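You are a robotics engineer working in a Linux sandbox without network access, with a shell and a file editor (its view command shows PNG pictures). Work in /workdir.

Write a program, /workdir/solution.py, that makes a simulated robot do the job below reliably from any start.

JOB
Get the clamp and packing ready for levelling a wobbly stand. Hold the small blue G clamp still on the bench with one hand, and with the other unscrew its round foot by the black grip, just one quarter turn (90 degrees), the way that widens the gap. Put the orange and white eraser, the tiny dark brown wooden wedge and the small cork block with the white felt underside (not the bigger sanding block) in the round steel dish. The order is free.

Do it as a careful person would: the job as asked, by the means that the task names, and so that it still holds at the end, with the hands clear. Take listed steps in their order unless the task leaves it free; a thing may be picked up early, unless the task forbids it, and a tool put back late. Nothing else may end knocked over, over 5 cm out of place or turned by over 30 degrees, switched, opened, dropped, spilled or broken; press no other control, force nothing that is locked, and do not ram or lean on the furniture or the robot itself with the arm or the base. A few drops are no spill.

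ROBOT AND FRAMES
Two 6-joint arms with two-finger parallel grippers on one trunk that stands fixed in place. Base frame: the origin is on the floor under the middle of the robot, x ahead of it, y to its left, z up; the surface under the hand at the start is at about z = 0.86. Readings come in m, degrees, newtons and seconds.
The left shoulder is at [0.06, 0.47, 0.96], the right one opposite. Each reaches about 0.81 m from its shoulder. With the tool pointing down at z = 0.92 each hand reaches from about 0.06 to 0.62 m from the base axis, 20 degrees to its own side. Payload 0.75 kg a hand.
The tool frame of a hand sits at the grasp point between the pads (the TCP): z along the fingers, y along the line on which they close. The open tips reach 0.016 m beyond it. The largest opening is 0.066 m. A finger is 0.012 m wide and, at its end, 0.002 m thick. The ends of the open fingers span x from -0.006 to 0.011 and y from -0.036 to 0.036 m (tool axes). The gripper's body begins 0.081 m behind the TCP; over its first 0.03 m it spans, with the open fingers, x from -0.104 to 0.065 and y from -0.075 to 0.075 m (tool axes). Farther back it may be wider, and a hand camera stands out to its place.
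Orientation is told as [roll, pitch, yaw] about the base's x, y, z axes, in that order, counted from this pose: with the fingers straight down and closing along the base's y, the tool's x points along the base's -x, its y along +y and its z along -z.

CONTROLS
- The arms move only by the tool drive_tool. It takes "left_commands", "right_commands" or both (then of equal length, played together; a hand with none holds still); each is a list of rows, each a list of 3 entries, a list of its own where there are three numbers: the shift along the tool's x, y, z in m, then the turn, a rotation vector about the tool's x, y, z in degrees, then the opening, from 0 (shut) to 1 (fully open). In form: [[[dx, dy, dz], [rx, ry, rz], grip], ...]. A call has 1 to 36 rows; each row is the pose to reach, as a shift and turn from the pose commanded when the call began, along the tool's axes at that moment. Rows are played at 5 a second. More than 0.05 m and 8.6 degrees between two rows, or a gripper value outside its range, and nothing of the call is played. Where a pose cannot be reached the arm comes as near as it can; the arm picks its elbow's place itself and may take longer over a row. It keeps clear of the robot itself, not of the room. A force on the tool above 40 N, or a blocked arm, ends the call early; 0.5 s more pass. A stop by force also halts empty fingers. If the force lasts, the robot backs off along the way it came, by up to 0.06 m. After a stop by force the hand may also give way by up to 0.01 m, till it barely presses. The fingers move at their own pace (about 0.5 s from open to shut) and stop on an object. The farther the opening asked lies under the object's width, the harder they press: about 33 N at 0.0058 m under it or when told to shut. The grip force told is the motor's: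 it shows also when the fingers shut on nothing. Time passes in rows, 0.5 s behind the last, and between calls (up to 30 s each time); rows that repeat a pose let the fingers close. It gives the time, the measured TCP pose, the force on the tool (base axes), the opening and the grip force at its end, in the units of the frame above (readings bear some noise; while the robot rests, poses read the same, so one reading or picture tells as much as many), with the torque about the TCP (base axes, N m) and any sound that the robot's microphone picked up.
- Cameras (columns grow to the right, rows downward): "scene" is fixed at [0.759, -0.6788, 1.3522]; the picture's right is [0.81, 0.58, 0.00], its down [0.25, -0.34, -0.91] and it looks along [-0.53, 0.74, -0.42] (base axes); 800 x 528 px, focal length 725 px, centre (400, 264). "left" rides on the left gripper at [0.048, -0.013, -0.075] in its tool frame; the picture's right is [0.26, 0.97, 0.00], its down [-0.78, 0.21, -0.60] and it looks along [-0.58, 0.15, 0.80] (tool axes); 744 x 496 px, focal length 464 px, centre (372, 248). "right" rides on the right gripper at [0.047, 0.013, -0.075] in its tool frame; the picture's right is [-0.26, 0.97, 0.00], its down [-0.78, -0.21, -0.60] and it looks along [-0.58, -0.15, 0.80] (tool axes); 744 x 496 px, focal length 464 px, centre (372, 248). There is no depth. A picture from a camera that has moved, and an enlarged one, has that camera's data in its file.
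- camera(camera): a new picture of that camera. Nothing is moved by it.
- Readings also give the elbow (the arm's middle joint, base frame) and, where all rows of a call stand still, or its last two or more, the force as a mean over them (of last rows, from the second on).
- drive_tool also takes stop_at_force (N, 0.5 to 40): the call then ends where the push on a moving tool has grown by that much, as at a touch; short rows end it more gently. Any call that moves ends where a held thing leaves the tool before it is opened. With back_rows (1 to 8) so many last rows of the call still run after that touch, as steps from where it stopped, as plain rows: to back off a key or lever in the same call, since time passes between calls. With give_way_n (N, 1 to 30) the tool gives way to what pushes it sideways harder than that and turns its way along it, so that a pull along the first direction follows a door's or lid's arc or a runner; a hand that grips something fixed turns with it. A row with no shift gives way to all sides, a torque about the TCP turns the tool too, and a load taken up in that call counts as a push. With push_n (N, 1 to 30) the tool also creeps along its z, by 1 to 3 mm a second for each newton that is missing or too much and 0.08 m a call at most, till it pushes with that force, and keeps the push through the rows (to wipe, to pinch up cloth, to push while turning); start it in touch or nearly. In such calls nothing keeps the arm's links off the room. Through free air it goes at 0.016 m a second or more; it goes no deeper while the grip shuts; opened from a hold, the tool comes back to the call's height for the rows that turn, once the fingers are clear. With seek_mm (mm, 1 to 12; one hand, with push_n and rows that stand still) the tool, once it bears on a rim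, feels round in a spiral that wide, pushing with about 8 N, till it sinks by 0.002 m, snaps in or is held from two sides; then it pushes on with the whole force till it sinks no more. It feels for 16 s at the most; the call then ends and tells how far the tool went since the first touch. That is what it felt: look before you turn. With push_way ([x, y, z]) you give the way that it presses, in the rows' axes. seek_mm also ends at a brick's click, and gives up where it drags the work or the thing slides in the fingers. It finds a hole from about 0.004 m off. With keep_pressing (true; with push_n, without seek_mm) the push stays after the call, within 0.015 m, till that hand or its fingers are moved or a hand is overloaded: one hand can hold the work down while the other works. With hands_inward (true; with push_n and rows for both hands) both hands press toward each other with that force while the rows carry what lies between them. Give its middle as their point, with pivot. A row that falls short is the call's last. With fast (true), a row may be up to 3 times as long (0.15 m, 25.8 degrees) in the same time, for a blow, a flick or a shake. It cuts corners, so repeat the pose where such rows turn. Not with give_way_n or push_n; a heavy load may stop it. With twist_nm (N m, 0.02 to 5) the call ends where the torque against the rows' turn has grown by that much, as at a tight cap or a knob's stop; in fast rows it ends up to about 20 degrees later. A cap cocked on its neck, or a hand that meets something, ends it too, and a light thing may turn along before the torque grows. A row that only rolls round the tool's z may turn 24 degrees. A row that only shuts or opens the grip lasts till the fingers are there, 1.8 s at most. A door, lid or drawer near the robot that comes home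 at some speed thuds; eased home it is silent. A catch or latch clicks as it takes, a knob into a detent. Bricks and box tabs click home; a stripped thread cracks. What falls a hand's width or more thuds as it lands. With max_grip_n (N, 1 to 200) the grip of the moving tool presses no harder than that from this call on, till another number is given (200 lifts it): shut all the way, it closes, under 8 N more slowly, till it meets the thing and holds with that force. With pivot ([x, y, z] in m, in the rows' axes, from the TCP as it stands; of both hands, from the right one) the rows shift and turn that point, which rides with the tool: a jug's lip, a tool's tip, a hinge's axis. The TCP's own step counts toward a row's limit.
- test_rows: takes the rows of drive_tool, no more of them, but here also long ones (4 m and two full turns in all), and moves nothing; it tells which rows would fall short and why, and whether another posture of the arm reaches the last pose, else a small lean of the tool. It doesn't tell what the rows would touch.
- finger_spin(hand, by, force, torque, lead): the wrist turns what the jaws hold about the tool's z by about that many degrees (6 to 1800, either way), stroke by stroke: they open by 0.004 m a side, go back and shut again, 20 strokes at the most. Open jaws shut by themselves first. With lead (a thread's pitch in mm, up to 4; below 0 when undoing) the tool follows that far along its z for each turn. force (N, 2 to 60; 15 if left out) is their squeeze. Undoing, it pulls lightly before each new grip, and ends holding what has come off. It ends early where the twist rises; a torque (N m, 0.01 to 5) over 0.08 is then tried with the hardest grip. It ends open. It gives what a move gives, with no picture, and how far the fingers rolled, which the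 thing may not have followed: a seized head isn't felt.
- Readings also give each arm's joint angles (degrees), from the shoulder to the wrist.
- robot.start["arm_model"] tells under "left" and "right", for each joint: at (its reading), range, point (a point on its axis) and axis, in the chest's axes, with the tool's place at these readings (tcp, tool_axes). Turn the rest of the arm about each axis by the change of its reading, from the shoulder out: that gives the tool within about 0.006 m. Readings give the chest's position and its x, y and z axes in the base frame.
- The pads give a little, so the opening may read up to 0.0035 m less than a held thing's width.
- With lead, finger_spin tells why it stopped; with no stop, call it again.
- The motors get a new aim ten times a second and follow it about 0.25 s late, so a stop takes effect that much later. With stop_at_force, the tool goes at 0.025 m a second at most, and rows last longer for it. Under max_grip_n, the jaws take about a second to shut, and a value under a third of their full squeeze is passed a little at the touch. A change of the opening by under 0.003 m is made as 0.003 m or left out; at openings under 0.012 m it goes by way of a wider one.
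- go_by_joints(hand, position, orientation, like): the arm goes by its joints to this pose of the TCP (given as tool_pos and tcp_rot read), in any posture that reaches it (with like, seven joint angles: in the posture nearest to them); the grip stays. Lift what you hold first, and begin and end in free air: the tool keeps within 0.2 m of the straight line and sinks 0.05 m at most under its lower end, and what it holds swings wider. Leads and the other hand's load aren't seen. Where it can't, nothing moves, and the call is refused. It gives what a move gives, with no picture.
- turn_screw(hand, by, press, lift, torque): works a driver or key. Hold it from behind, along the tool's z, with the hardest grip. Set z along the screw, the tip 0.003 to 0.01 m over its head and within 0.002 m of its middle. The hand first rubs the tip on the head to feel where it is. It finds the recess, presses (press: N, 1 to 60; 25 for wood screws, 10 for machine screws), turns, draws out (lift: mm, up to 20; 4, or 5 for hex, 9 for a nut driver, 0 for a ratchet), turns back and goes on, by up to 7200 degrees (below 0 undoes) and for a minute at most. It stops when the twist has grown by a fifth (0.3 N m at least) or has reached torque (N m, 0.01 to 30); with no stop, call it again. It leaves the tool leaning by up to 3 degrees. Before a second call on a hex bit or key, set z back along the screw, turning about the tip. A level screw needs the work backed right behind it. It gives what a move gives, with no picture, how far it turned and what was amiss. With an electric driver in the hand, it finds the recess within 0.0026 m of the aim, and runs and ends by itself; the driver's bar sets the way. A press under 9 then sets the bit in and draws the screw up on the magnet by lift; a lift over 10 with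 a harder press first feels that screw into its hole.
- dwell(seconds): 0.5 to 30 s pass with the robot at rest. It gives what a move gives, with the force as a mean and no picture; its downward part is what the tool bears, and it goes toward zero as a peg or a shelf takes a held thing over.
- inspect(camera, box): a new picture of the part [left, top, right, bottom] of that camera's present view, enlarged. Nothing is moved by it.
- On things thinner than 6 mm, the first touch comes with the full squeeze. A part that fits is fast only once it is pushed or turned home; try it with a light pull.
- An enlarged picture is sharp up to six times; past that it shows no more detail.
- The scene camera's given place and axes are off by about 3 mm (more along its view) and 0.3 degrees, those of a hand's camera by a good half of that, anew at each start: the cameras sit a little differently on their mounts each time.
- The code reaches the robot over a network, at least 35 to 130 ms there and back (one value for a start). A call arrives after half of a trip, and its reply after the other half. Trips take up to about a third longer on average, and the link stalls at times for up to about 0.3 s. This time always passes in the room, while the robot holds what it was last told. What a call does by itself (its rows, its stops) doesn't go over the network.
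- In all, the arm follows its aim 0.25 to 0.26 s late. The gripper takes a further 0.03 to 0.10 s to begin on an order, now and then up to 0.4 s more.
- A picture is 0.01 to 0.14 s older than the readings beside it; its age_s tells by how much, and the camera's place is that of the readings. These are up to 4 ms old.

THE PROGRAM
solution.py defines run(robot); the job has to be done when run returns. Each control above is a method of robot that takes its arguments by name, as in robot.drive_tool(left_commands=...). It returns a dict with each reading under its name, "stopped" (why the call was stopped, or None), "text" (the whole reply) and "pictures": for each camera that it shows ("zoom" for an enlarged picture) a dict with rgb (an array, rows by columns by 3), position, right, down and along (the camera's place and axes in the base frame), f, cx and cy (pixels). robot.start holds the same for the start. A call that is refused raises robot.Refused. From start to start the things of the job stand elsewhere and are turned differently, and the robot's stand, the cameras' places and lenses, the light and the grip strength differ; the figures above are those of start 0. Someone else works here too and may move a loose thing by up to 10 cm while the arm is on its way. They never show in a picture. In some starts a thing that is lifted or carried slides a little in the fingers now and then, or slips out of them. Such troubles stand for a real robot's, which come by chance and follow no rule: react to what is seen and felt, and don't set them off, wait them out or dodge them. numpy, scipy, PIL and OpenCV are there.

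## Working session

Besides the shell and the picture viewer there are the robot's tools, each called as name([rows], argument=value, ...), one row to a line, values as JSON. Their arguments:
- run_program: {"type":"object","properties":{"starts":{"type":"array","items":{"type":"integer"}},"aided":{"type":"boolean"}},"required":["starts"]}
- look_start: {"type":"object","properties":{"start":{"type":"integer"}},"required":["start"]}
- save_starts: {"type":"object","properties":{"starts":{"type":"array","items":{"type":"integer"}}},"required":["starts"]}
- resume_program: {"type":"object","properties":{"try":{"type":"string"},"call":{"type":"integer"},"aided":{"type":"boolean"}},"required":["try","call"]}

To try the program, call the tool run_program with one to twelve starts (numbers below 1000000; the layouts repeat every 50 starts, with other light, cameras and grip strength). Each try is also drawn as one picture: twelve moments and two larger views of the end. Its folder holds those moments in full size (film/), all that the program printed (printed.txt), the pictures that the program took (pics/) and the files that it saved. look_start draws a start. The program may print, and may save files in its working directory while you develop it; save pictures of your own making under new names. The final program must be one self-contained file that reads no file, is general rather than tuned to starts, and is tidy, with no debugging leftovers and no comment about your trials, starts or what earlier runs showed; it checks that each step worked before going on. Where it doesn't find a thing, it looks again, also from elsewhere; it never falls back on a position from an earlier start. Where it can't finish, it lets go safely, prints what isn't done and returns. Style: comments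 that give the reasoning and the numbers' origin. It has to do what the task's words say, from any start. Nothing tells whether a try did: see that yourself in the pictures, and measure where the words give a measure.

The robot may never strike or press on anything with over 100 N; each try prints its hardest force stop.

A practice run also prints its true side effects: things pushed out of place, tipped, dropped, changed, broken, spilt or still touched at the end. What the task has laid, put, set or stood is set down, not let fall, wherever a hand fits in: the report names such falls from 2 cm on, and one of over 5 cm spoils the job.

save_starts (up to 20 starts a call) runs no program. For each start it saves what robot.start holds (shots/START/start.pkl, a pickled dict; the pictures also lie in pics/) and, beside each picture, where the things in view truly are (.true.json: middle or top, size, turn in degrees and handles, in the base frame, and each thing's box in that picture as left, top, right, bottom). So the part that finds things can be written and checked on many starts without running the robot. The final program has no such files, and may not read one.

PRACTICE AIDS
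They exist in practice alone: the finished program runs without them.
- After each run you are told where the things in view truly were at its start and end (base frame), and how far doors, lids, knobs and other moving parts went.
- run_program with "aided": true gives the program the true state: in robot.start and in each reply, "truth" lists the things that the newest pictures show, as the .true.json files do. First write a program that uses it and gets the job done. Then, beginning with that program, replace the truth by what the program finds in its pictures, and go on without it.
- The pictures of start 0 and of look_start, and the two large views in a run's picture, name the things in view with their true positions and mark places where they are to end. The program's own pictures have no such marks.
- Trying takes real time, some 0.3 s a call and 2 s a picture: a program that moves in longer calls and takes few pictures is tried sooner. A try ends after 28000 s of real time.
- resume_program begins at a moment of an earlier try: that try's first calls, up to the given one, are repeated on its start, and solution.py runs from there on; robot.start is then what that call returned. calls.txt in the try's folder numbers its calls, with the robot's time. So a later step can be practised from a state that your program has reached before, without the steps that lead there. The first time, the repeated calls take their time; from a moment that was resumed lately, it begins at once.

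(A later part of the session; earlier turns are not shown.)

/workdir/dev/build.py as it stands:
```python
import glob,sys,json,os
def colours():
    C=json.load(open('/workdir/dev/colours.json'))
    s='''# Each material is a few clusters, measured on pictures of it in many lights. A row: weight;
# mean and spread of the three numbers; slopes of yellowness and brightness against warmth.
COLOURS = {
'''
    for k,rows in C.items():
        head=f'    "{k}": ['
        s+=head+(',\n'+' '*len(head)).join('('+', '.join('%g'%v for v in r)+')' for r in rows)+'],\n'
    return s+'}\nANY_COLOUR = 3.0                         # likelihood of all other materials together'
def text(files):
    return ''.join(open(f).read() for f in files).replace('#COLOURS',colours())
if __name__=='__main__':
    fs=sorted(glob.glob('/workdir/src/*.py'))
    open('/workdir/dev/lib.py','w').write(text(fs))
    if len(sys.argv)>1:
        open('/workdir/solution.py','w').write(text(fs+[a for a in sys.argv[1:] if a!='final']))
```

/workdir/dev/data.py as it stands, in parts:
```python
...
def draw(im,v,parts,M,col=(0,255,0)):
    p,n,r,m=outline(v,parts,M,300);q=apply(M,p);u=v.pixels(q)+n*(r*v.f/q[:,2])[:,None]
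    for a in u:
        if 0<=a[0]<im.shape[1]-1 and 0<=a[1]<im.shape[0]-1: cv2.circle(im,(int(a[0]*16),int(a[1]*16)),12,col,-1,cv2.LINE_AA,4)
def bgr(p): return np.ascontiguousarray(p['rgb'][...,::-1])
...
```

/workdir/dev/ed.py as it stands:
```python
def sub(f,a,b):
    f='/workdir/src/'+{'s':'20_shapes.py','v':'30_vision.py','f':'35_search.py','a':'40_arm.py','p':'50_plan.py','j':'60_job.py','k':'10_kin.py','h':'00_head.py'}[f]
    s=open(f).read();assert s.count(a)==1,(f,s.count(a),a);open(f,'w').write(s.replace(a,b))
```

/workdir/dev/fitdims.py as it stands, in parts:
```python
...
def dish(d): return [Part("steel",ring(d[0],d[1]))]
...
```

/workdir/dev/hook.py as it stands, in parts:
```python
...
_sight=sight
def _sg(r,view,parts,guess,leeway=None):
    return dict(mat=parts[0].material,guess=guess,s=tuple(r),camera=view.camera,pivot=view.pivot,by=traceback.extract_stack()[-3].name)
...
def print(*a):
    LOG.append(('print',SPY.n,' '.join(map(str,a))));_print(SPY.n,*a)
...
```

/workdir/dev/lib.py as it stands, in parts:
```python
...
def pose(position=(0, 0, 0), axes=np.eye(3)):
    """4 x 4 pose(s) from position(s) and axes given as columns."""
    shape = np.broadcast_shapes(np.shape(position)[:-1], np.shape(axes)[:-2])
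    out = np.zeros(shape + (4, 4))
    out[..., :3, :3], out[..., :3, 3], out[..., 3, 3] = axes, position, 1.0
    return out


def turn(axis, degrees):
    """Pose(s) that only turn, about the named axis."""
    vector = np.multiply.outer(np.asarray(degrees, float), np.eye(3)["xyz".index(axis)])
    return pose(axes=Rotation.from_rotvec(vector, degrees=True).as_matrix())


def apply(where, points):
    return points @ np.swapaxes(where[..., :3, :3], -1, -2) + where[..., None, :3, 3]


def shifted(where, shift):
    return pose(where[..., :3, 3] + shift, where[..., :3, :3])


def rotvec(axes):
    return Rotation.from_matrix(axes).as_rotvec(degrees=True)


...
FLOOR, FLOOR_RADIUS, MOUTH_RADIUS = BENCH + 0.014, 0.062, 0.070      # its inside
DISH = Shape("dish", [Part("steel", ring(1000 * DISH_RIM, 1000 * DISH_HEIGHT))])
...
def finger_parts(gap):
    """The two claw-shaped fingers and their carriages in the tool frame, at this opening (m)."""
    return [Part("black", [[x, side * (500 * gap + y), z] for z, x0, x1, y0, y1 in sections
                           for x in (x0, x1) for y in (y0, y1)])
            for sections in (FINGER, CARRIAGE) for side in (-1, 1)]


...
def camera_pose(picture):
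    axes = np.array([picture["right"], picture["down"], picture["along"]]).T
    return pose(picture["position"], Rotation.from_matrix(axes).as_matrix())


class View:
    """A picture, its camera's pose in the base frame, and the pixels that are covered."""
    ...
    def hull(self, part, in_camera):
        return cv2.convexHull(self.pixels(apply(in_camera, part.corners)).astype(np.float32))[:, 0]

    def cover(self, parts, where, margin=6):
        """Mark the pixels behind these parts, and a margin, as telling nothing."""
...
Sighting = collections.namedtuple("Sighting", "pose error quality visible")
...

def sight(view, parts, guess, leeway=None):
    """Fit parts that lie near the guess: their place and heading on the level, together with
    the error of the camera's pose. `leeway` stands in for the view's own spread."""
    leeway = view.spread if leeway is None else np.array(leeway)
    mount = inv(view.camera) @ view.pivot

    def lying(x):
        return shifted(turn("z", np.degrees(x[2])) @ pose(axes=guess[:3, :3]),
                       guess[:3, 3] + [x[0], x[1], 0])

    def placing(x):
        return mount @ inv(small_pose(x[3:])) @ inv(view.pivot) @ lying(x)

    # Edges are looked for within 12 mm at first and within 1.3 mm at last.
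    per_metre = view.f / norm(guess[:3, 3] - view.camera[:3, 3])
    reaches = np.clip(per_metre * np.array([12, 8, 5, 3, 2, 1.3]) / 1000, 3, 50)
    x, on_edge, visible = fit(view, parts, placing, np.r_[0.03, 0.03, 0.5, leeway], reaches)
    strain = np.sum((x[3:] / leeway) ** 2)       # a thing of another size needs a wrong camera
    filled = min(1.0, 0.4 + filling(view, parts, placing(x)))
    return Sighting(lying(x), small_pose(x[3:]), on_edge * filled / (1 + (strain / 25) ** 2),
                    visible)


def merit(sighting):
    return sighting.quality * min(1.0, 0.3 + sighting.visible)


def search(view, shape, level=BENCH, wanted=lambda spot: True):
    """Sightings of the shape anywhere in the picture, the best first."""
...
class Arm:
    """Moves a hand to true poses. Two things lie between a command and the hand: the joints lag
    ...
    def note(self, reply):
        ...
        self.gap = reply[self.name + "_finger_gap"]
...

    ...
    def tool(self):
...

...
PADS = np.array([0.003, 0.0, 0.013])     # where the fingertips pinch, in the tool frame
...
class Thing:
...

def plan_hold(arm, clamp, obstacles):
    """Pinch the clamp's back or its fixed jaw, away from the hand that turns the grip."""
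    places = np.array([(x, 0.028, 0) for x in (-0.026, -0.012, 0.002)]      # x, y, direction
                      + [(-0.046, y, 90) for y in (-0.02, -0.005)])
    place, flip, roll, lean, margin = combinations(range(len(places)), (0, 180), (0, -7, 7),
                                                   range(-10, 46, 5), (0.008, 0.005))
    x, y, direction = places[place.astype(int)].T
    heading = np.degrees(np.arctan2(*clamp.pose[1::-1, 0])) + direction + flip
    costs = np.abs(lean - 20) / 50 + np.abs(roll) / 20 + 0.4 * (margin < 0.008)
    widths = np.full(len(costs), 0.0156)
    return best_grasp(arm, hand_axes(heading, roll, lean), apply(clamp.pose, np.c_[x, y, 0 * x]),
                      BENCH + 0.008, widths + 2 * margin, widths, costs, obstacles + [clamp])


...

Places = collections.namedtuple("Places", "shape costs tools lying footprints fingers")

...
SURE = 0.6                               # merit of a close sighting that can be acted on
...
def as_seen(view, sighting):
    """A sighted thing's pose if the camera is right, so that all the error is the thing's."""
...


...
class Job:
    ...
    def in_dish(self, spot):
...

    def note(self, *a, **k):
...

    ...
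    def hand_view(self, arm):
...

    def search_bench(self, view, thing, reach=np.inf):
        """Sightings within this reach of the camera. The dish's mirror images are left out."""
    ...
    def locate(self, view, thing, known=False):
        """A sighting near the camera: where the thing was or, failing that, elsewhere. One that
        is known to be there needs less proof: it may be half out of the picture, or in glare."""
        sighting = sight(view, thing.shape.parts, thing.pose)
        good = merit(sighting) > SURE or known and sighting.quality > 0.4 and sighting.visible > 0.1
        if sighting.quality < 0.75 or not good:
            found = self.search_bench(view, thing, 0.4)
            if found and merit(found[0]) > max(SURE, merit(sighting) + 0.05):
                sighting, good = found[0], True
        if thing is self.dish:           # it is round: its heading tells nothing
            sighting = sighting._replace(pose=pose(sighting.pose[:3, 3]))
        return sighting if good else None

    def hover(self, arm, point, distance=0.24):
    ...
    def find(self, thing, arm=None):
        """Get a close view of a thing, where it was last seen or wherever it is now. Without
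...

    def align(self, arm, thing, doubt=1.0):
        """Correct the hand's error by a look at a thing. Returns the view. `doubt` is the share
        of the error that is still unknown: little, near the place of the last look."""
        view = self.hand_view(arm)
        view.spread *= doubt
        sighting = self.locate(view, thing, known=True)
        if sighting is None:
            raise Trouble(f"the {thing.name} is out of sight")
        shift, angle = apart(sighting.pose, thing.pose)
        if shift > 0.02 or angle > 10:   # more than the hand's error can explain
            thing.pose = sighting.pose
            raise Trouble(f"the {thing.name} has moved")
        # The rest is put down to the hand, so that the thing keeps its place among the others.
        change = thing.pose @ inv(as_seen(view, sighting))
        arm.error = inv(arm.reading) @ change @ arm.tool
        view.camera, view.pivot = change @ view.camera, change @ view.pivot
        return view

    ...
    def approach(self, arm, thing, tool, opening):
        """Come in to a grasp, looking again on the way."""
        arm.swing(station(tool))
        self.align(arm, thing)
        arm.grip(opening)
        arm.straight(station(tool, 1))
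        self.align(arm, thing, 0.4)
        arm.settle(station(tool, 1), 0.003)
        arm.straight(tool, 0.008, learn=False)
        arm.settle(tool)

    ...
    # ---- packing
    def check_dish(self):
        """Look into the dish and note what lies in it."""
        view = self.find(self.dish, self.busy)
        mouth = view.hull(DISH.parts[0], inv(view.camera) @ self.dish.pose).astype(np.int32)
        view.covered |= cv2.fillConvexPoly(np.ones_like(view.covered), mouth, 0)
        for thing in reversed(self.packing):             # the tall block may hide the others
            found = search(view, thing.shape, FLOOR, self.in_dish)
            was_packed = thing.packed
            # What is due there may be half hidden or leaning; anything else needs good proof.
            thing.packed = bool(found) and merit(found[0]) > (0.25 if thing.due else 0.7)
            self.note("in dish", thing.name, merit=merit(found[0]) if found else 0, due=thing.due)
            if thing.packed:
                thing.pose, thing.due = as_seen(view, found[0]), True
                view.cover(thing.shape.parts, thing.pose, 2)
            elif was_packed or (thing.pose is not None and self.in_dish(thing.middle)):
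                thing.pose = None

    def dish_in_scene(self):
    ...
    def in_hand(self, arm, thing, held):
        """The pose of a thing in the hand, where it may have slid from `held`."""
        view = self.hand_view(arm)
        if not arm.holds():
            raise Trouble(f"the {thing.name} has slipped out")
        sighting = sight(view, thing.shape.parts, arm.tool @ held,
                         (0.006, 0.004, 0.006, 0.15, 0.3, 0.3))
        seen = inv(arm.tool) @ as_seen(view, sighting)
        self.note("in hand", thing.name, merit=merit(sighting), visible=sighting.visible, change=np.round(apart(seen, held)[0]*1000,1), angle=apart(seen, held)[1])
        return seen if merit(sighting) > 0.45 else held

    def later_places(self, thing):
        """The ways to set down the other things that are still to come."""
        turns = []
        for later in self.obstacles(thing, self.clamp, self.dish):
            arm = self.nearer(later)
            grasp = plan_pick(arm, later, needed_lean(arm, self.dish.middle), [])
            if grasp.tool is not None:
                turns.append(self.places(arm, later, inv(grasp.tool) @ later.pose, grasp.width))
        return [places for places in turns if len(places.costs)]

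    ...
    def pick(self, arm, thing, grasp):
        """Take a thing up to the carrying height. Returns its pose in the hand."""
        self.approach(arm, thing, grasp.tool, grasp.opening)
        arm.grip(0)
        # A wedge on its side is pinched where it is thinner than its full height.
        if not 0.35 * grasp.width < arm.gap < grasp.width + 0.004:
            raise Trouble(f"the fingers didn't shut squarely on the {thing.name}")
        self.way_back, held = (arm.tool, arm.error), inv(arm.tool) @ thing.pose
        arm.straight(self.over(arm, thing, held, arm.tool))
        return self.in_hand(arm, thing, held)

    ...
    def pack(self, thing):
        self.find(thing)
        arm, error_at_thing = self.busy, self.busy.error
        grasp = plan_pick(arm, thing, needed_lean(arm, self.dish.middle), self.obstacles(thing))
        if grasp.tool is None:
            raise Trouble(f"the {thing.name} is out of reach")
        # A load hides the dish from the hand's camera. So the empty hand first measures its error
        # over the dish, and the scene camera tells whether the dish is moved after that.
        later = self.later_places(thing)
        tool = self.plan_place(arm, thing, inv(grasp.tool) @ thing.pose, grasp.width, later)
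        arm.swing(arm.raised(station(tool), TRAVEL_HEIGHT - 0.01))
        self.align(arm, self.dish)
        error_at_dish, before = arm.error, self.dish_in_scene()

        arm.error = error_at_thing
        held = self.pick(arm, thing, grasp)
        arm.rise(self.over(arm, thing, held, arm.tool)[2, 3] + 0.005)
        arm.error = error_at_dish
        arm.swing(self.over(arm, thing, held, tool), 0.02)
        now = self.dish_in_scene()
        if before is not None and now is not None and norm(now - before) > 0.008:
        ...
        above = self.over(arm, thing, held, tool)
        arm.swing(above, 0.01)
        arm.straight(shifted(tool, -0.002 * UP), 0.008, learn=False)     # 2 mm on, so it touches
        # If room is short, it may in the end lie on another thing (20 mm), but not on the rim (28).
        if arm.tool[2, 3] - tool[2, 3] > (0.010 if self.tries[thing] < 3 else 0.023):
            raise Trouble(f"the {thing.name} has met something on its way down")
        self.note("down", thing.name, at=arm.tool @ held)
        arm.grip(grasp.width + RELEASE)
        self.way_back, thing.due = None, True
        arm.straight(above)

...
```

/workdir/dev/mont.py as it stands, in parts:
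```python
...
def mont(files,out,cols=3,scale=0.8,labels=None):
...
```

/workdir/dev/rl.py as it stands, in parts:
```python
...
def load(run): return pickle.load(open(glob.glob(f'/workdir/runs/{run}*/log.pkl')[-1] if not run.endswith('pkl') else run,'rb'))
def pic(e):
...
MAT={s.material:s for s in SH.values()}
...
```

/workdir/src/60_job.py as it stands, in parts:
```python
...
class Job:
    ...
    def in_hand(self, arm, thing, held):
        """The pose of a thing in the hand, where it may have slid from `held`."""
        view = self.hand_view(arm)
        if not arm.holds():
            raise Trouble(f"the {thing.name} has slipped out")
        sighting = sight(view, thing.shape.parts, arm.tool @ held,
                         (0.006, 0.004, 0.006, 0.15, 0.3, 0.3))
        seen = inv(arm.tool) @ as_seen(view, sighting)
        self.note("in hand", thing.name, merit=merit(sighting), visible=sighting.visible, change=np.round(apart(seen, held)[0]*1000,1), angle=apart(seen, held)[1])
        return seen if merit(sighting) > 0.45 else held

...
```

View /workdir/v/a.jpg

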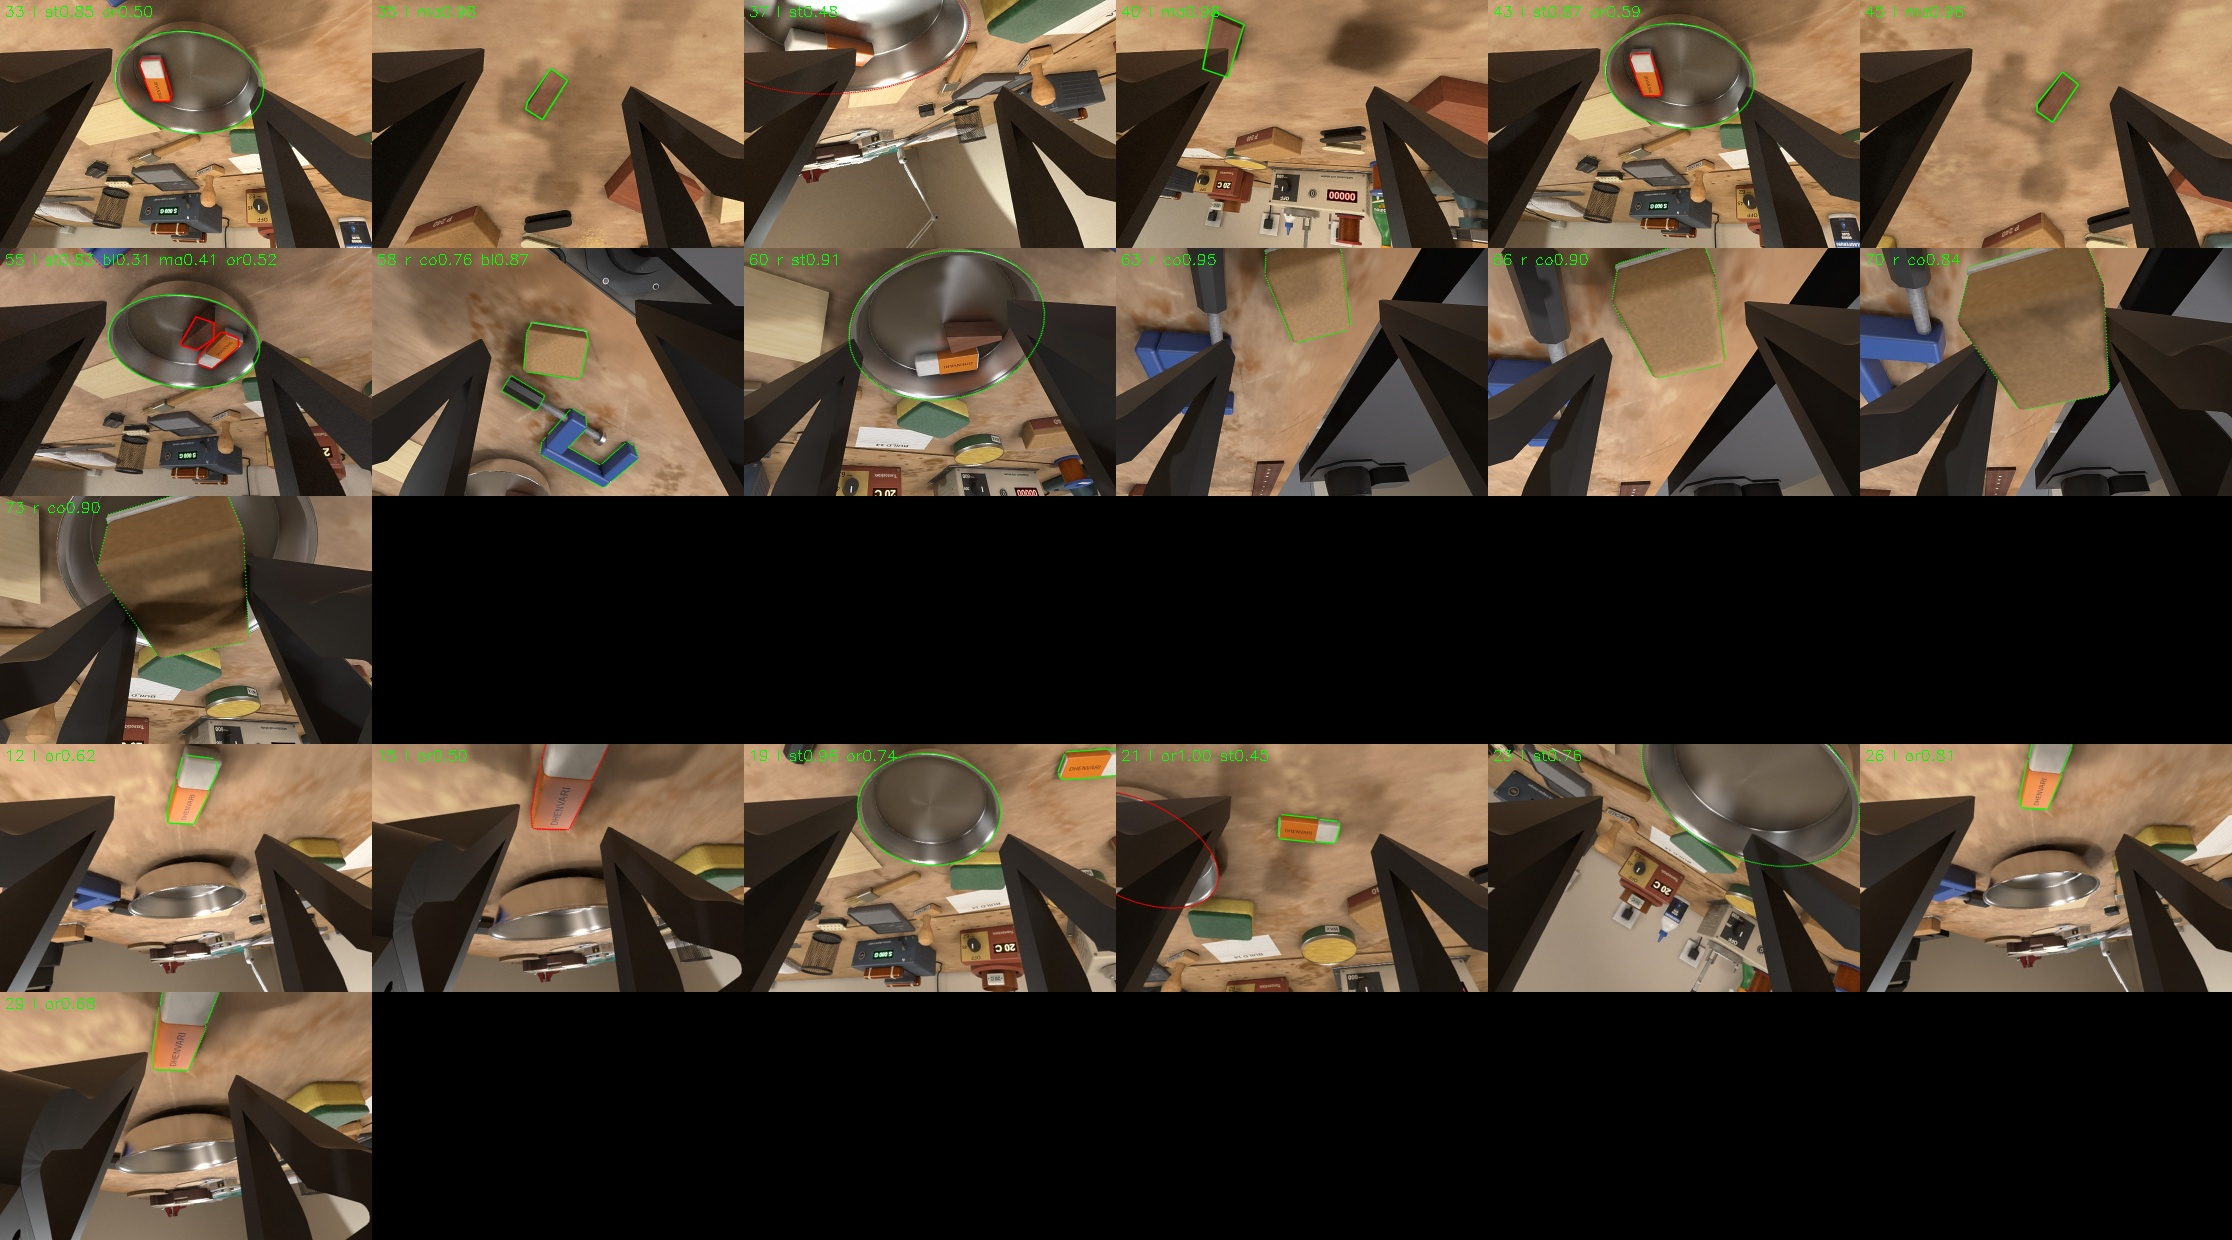

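```bash
cd /workdir; python - <<'E'
import sys;sys.path.insert(0,'dev')
from ed import sub
sub('f','''def sight(view, parts, guess, leeway=None):
    """Fit parts that lie near the guess: their place and heading on the level, together with
    the error of the camera's pose. `leeway` stands in for the view's own spread."""
''','''def sight(view, parts, guess, leeway=None, freedom=(0.03, 0.03, 0.5)):
    """Fit parts that lie near the guess: their place and heading on the level (`freedom`: m and
    radians), together with the error of the camera's pose (`leeway`, else the view's spread)."""
''')
sub('f','np.r_[0.03, 0.03, 0.5, leeway]','np.r_[freedom, leeway]')
sub('p','''def plan_hold(arm''','''def pinched(thing, tool):
    """A thing's pose in the hand once the jaws have squared and centred it."""
    held = inv(tool) @ thing.pose
    across = held[:3, np.abs(held[1, :3]).argmax()]
    sine = np.cross(across, [0, np.sign(across[1]), 0])
    square = Rotation.from_rotvec(sine / np.sinc(np.arcsin(norm(sine)) / np.pi)).as_matrix()
    held = pose(PADS, square) @ pose(-PADS) @ held
    return shifted(held, apply(held, thing.shape.corners).mean(0) * [0, -1, 0])


def plan_hold(arm''')
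sub('j','inv(grasp.tool) @ later.pose','pinched(later, grasp.tool)')
sub('j','inv(grasp.tool) @ thing.pose','pinched(thing, grasp.tool)')
sub('j','inv(arm.tool) @ thing.pose','pinched(thing, arm.tool)')
sub('j','''        sighting = sight(view, thing.shape.parts, arm.tool @ held,
                         (0.006, 0.004, 0.006, 0.15, 0.3, 0.3))
''','''        # Between the pads it can only shift along the tool's x and z and turn about its y.
        sighting = sight(view, thing.shape.parts, arm.tool @ held,
                         (0.005, 0.0015, 0.004, 0.04, 0.2, 0.05), [1e-4] * 3)
''')
sub('j','''        sighting = sight(view, thing.shape.parts, thing.pose)
        good = merit(sighting) > SURE or known and sighting.quality > 0.4 and sighting.visible > 0.1
        if sighting.quality < 0.75 or not good:
            found = self.search_bench(view, thing, 0.4)
            if found and merit(found[0]) > max(SURE, merit(sighting) + 0.05):
                sighting, good = found[0], True
        if thing is self.dish:           # it is round: its heading tells nothing
            sighting = sighting._replace(pose=pose(sighting.pose[:3, 3]))
        return sighting if good else None
''','''        sighting = sight(view, thing.shape.parts, thing.pose)
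        good = merit(sighting) > SURE or known and sighting.quality > 0.4 and sighting.visible > 0.1
        if sighting.quality < 0.75 or not good:
            found = self.search_bench(view, thing, 0.4)
            if found and merit(found[0]) > max(SURE, merit(sighting) + 0.05):
                sighting, good = found[0], True
        if thing is self.dish:           # it is round: its heading tells nothing
            sighting = sighting._replace(pose=pose(sighting.pose[:3, 3]))
        return sighting if good else None
''')
sub('j','''    def align(self, arm, thing, doubt=1.0):
        """Correct the hand's error by a look at a thing. Returns the view. `doubt` is the share
        of the error that is still unknown: little, near the place of the last look."""
        view = self.hand_view(arm)
        view.spread *= doubt
        sighting = self.locate(view, thing, known=True)
        if sighting is None:
            raise''','''    def align(self, arm, thing, again=False):
        """Correct the hand's error by a look at a thing. Returns the view. `again`: a look
        from close by has told most of the error already, and will do if this one is unclear."""
        view = self.hand_view(arm)
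        view.spread *= 0.4 if again else 1.0
        sighting = self.locate(view, thing, known=True)
        if sighting is None:
            if again and sight(view, thing.shape.parts, thing.pose).quality > 0.15:
                return view
            raise''')
sub('j','self.align(arm, thing, 0.4)','self.align(arm, thing, again=True)')
sub('j','''    def check_dish(self):
        """Look into the dish and note what lies in it."""
        view = self.find(self.dish, self.busy)
        mouth = view.hull(DISH.parts[0], inv(view.camera) @ self.dish.pose).astype(np.int32)
        view.covered |= cv2.fillConvexPoly(np.ones_like(view.covered), mouth, 0)
        for thing in reversed(self.packing):             # the tall block may hide the others
            found = search(view, thing.shape, FLOOR, self.in_dish)
            was_packed = thing.packed
            # What is due there may be half hidden or leaning; anything else needs good proof.
            thing.packed = bool(found) and merit(found[0]) > (0.25 if thing.due else 0.7)
            self.note("in dish", thing.name, merit=merit(found[0]) if found else 0, due=thing.due)
            if thing.packed:
                thing.pose, thing.due = as_seen(view, found[0]), True
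                view.cover(thing.shape.parts, thing.pose, 2)
            elif was_packed or (thing.pose is not None and self.in_dish(thing.middle)):
                thing.pose = None
''','''    def contents(self, view):
        """For each thing the merit of its best sighting in the dish, and its pose by that."""
        mouth = view.hull(DISH.parts[0], inv(view.camera) @ self.dish.pose).astype(np.int32)
        view.covered |= cv2.fillConvexPoly(np.ones_like(view.covered), mouth, 0)
        view.spread /= 2                 # the dish has told where the camera is
        for thing in reversed(self.packing):             # the tall block may hide the others
            found = [(merit(s), s) for s in search(view, thing.shape, FLOOR, self.in_dish)]
            if thing.pose is not None and self.in_dish(thing.middle):
                stayed = sight(view, thing.shape.parts, thing.pose)
                found.append((1.2 * merit(stayed), stayed))      # the likelier of two alike
            score, best = max(found, key=lambda f: f[0], default=(0.0, None))
            where = None if best is None else as_seen(view, best)
            self.note("in dish", thing.name, merit=score, due=thing.due, at=where)
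            if score > 0.4:
                view.cover(thing.shape.parts, where, 2)
            yield thing, score, where

    def check_dish(self):
        """Look into the dish and note what lies in it."""
        for thing, score, where in self.contents(self.find(self.dish, self.busy)):
            # What is due there may be half hidden or leaning; anything else needs good proof.
            thing.packed = score > (0.25 if thing.due else 0.7)
            if thing.packed:
                thing.pose, thing.due = where, True
            elif thing.pose is not None and self.in_dish(thing.middle):
                thing.pose = None
''')
sub('j','''        self.align(arm, self.dish)
''','''        for inside, score, where in self.contents(self.align(arm, self.dish)):
            if inside.packed and score > SURE:
                inside.pose = where
''')
sub('j','''        self.way_back, thing.due = None, True
''','''        self.way_back, thing.due, thing.pose = None, True, laid_down(thing.shape, tool @ held)
''')
sub('p','''Places = collections''','''def laid_down(shape, where):
    """How a thing comes to lie on the dish's floor when it is let go at this pose."""
    rest = max(shape.rests, key=lambda r: r[2, :3] @ where[2, :3])       # the side it is nearest to
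    heading = (where @ inv(rest))[:2, :2]
    lying = turn("z", np.degrees(np.arctan2(heading[1, 0] - heading[0, 1], heading.trace()))) @ rest
    offset = (apply(where, shape.corners) - apply(lying, shape.corners)).mean(0)
    return shifted(lying, np.r_[offset[:2], FLOOR])


Places = collections''')
E
sed -i 's/^def _sg(r,view,parts,guess,leeway=None):/def _sg(r,view,parts,guess,leeway=None,freedom=None):/' dev/hook.py
python dev/build.py dev/hook.py; cat > dev/t_hand.py <<'E'
from rl import *
# refit all in-hand pictures with the present code
ims=[];labs=[]
for run in sys.argv[1:]:
    L=load(run);r0=type('R',(),{})();r0.start=L[0][2];A={h:Arm(r0,h) for h in('left','right')};gap={}
    for i,e in enumerate(L):
        if e[0]=='call': gap={h:e[4][h+'_finger_gap'] for h in A}
        if e[0]=='pic' and e[2]!='scene':
            a=A[e[2]];p=pic(e)
            if 'in_hand' not in e[5]:
                if len(a.woods)<4: View(p,a.woods,[],camera_pose(p)@inv(a.mount),a.mount)
                continue
            s=[x for x in L[i:i+3] if x[0]=='sight']
            if not s: continue
            d=s[0][2];tool=d['pivot'];sh=MAT[d['mat']]
            if 'pick' in e[5]: held=pinched(Thing(sh,d['guess']),tool)
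            v=View(p,a.woods,[(finger_parts(gap[e[2]]),tool)],tool,a.mount)
            S=sight(v,sh.parts,tool@held,(0.005,0.0015,0.004,0.04,0.2,0.05),[1e-4]*3);seen=inv(tool)@as_seen(v,S)
            m=lambda h:apply(h,sh.corners).mean(0)
            print(run,e[1],sh.name,'%.2f (old %.2f)'%(merit(S),merit(Sighting(*d['s']))),((m(seen)-m(held))*1000).round(1),rotvec(seen[:3,:3]@held[:3,:3].T).round(0))
            im=bgr(p);draw(im,v,sh.parts,inv(a.mount)@held,(255,0,0));draw(im,v,sh.parts,inv(a.mount)@seen);ims.append(im[:330,150:600]);labs.append('%s %d %.2f'%(run[4:],e[1],merit(S)))
mont(ims,'v/a.jpg',6,0.7,labs)
E
python dev/t_hand.py 009_start0 009_start8 009_start19
```

```text
009_start0 22 eraser 0.75 (old 0.65) [-0.5 -0.3  0.4] [-0. -0. -0.]
009_start0 26 eraser 0.50 (old 0.41) [-0.3 -0.5 -0. ] [-0. -1. -0.]
009_start0 60 wedge 0.95 (old 0.95) [-1.1 -0.   0.6] [ 1. -1.  0.]
009_start0 63 wedge 0.85 (old 0.86) [-1.1 -0.1  0.6] [ 0. -1.  1.]
009_start0 86 cork block 0.93 (old 0.91) [-1.   0.3 -0.3] [-1.  0.  0.]
009_start0 89 cork block 0.86 (old 0.86) [-0.8  0.2 -0.1] [-0.  0.  0.]
009_start8 20 eraser 0.36 (old 0.36) [-5.8 -0.7 -2.6] [  1. -20.  -0.]
009_start8 23 eraser 0.22 (old 0.44) [ 2.2 -0.6  1.4] [ 0. -8.  0.]
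009_start8 45 wedge 0.91 (old 0.91) [-1.1 -0.9 -0.9] [ 1.  0. -0.]
009_start8 48 wedge 0.75 (old 0.65) [-0.1 -1.   0. ] [0. 1. 0.]
009_start8 70 cork block 0.87 (old 0.84) [-0.8  0.5  0.4] [0. 1. 0.]
009_start8 73 cork block 0.89 (old 0.90) [-0.6  0.4  0.5] [1. 1. 0.]
009_start8 96 cork block 0.83 (old 0.81) [0.2 0.5 0. ] [ 1.  1. -0.]
009_start8 99 cork block 0.85 (old 0.86) [1.  0.5 2.3] [-0.  2.  0.]
009_start19 37 eraser 0.23 (old 0.33) [-5.9 -1.   0.8] [ 0. -4. -2.]
009_start19 41 eraser 0.30 (old 0.58) [ 0.1 -1.2 -1.9] [ 0.  9. -2.]
009_start19 67 wedge 0.91 (old 0.90) [ 0.3  0.2 -0.3] [ 0. -1. -0.]
009_start19 70 wedge 0.73 (old 0.80) [0.1 0.4 0.6] [-0. -1. -0.]
009_start19 94 cork block 0.85 (old 0.85) [-0.2 -0.   0.3] [-0.  0. -0.]
009_start19 97 cork block 0.86 (old 0.86) [-0.1 -0.1  0.6] [ 0. -0. -0.]
```

View /workdir/v/a.jpg

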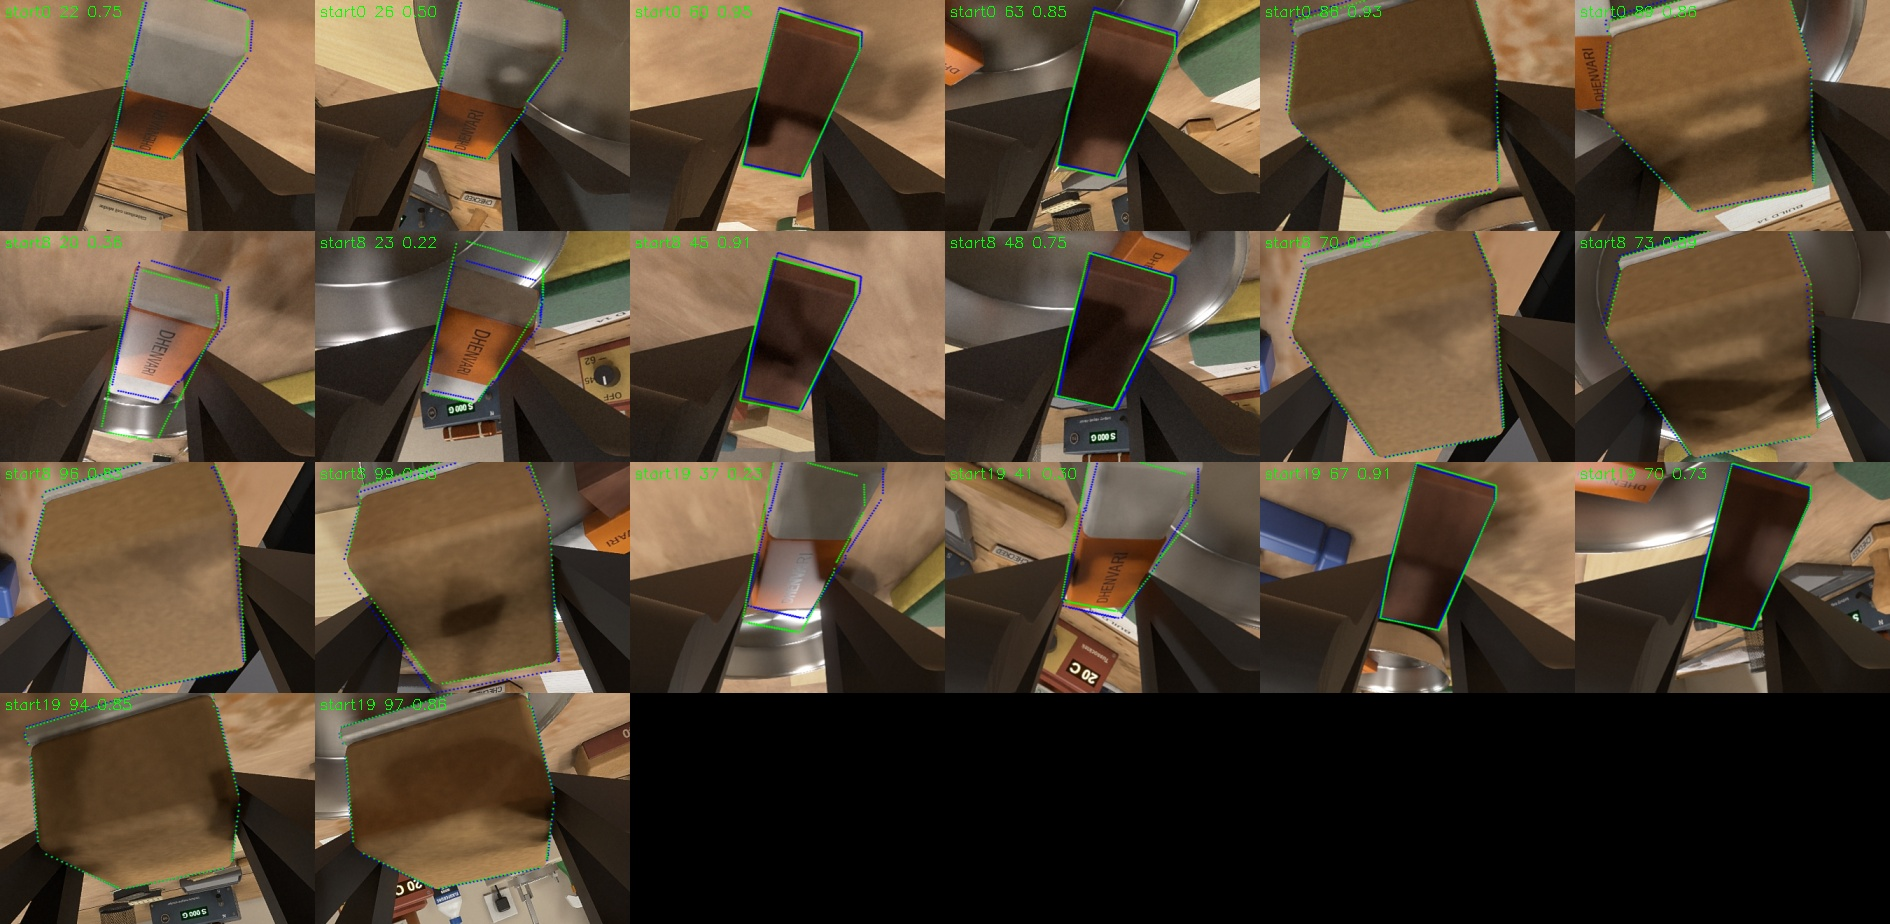

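```bash
cd /workdir; sed -i 's/return seen if merit(sighting) > 0.45 else held/return seen if merit(sighting) > SURE else held/' src/60_job.py; python dev/build.py dev/hook.py
```

```text
(no output)
```

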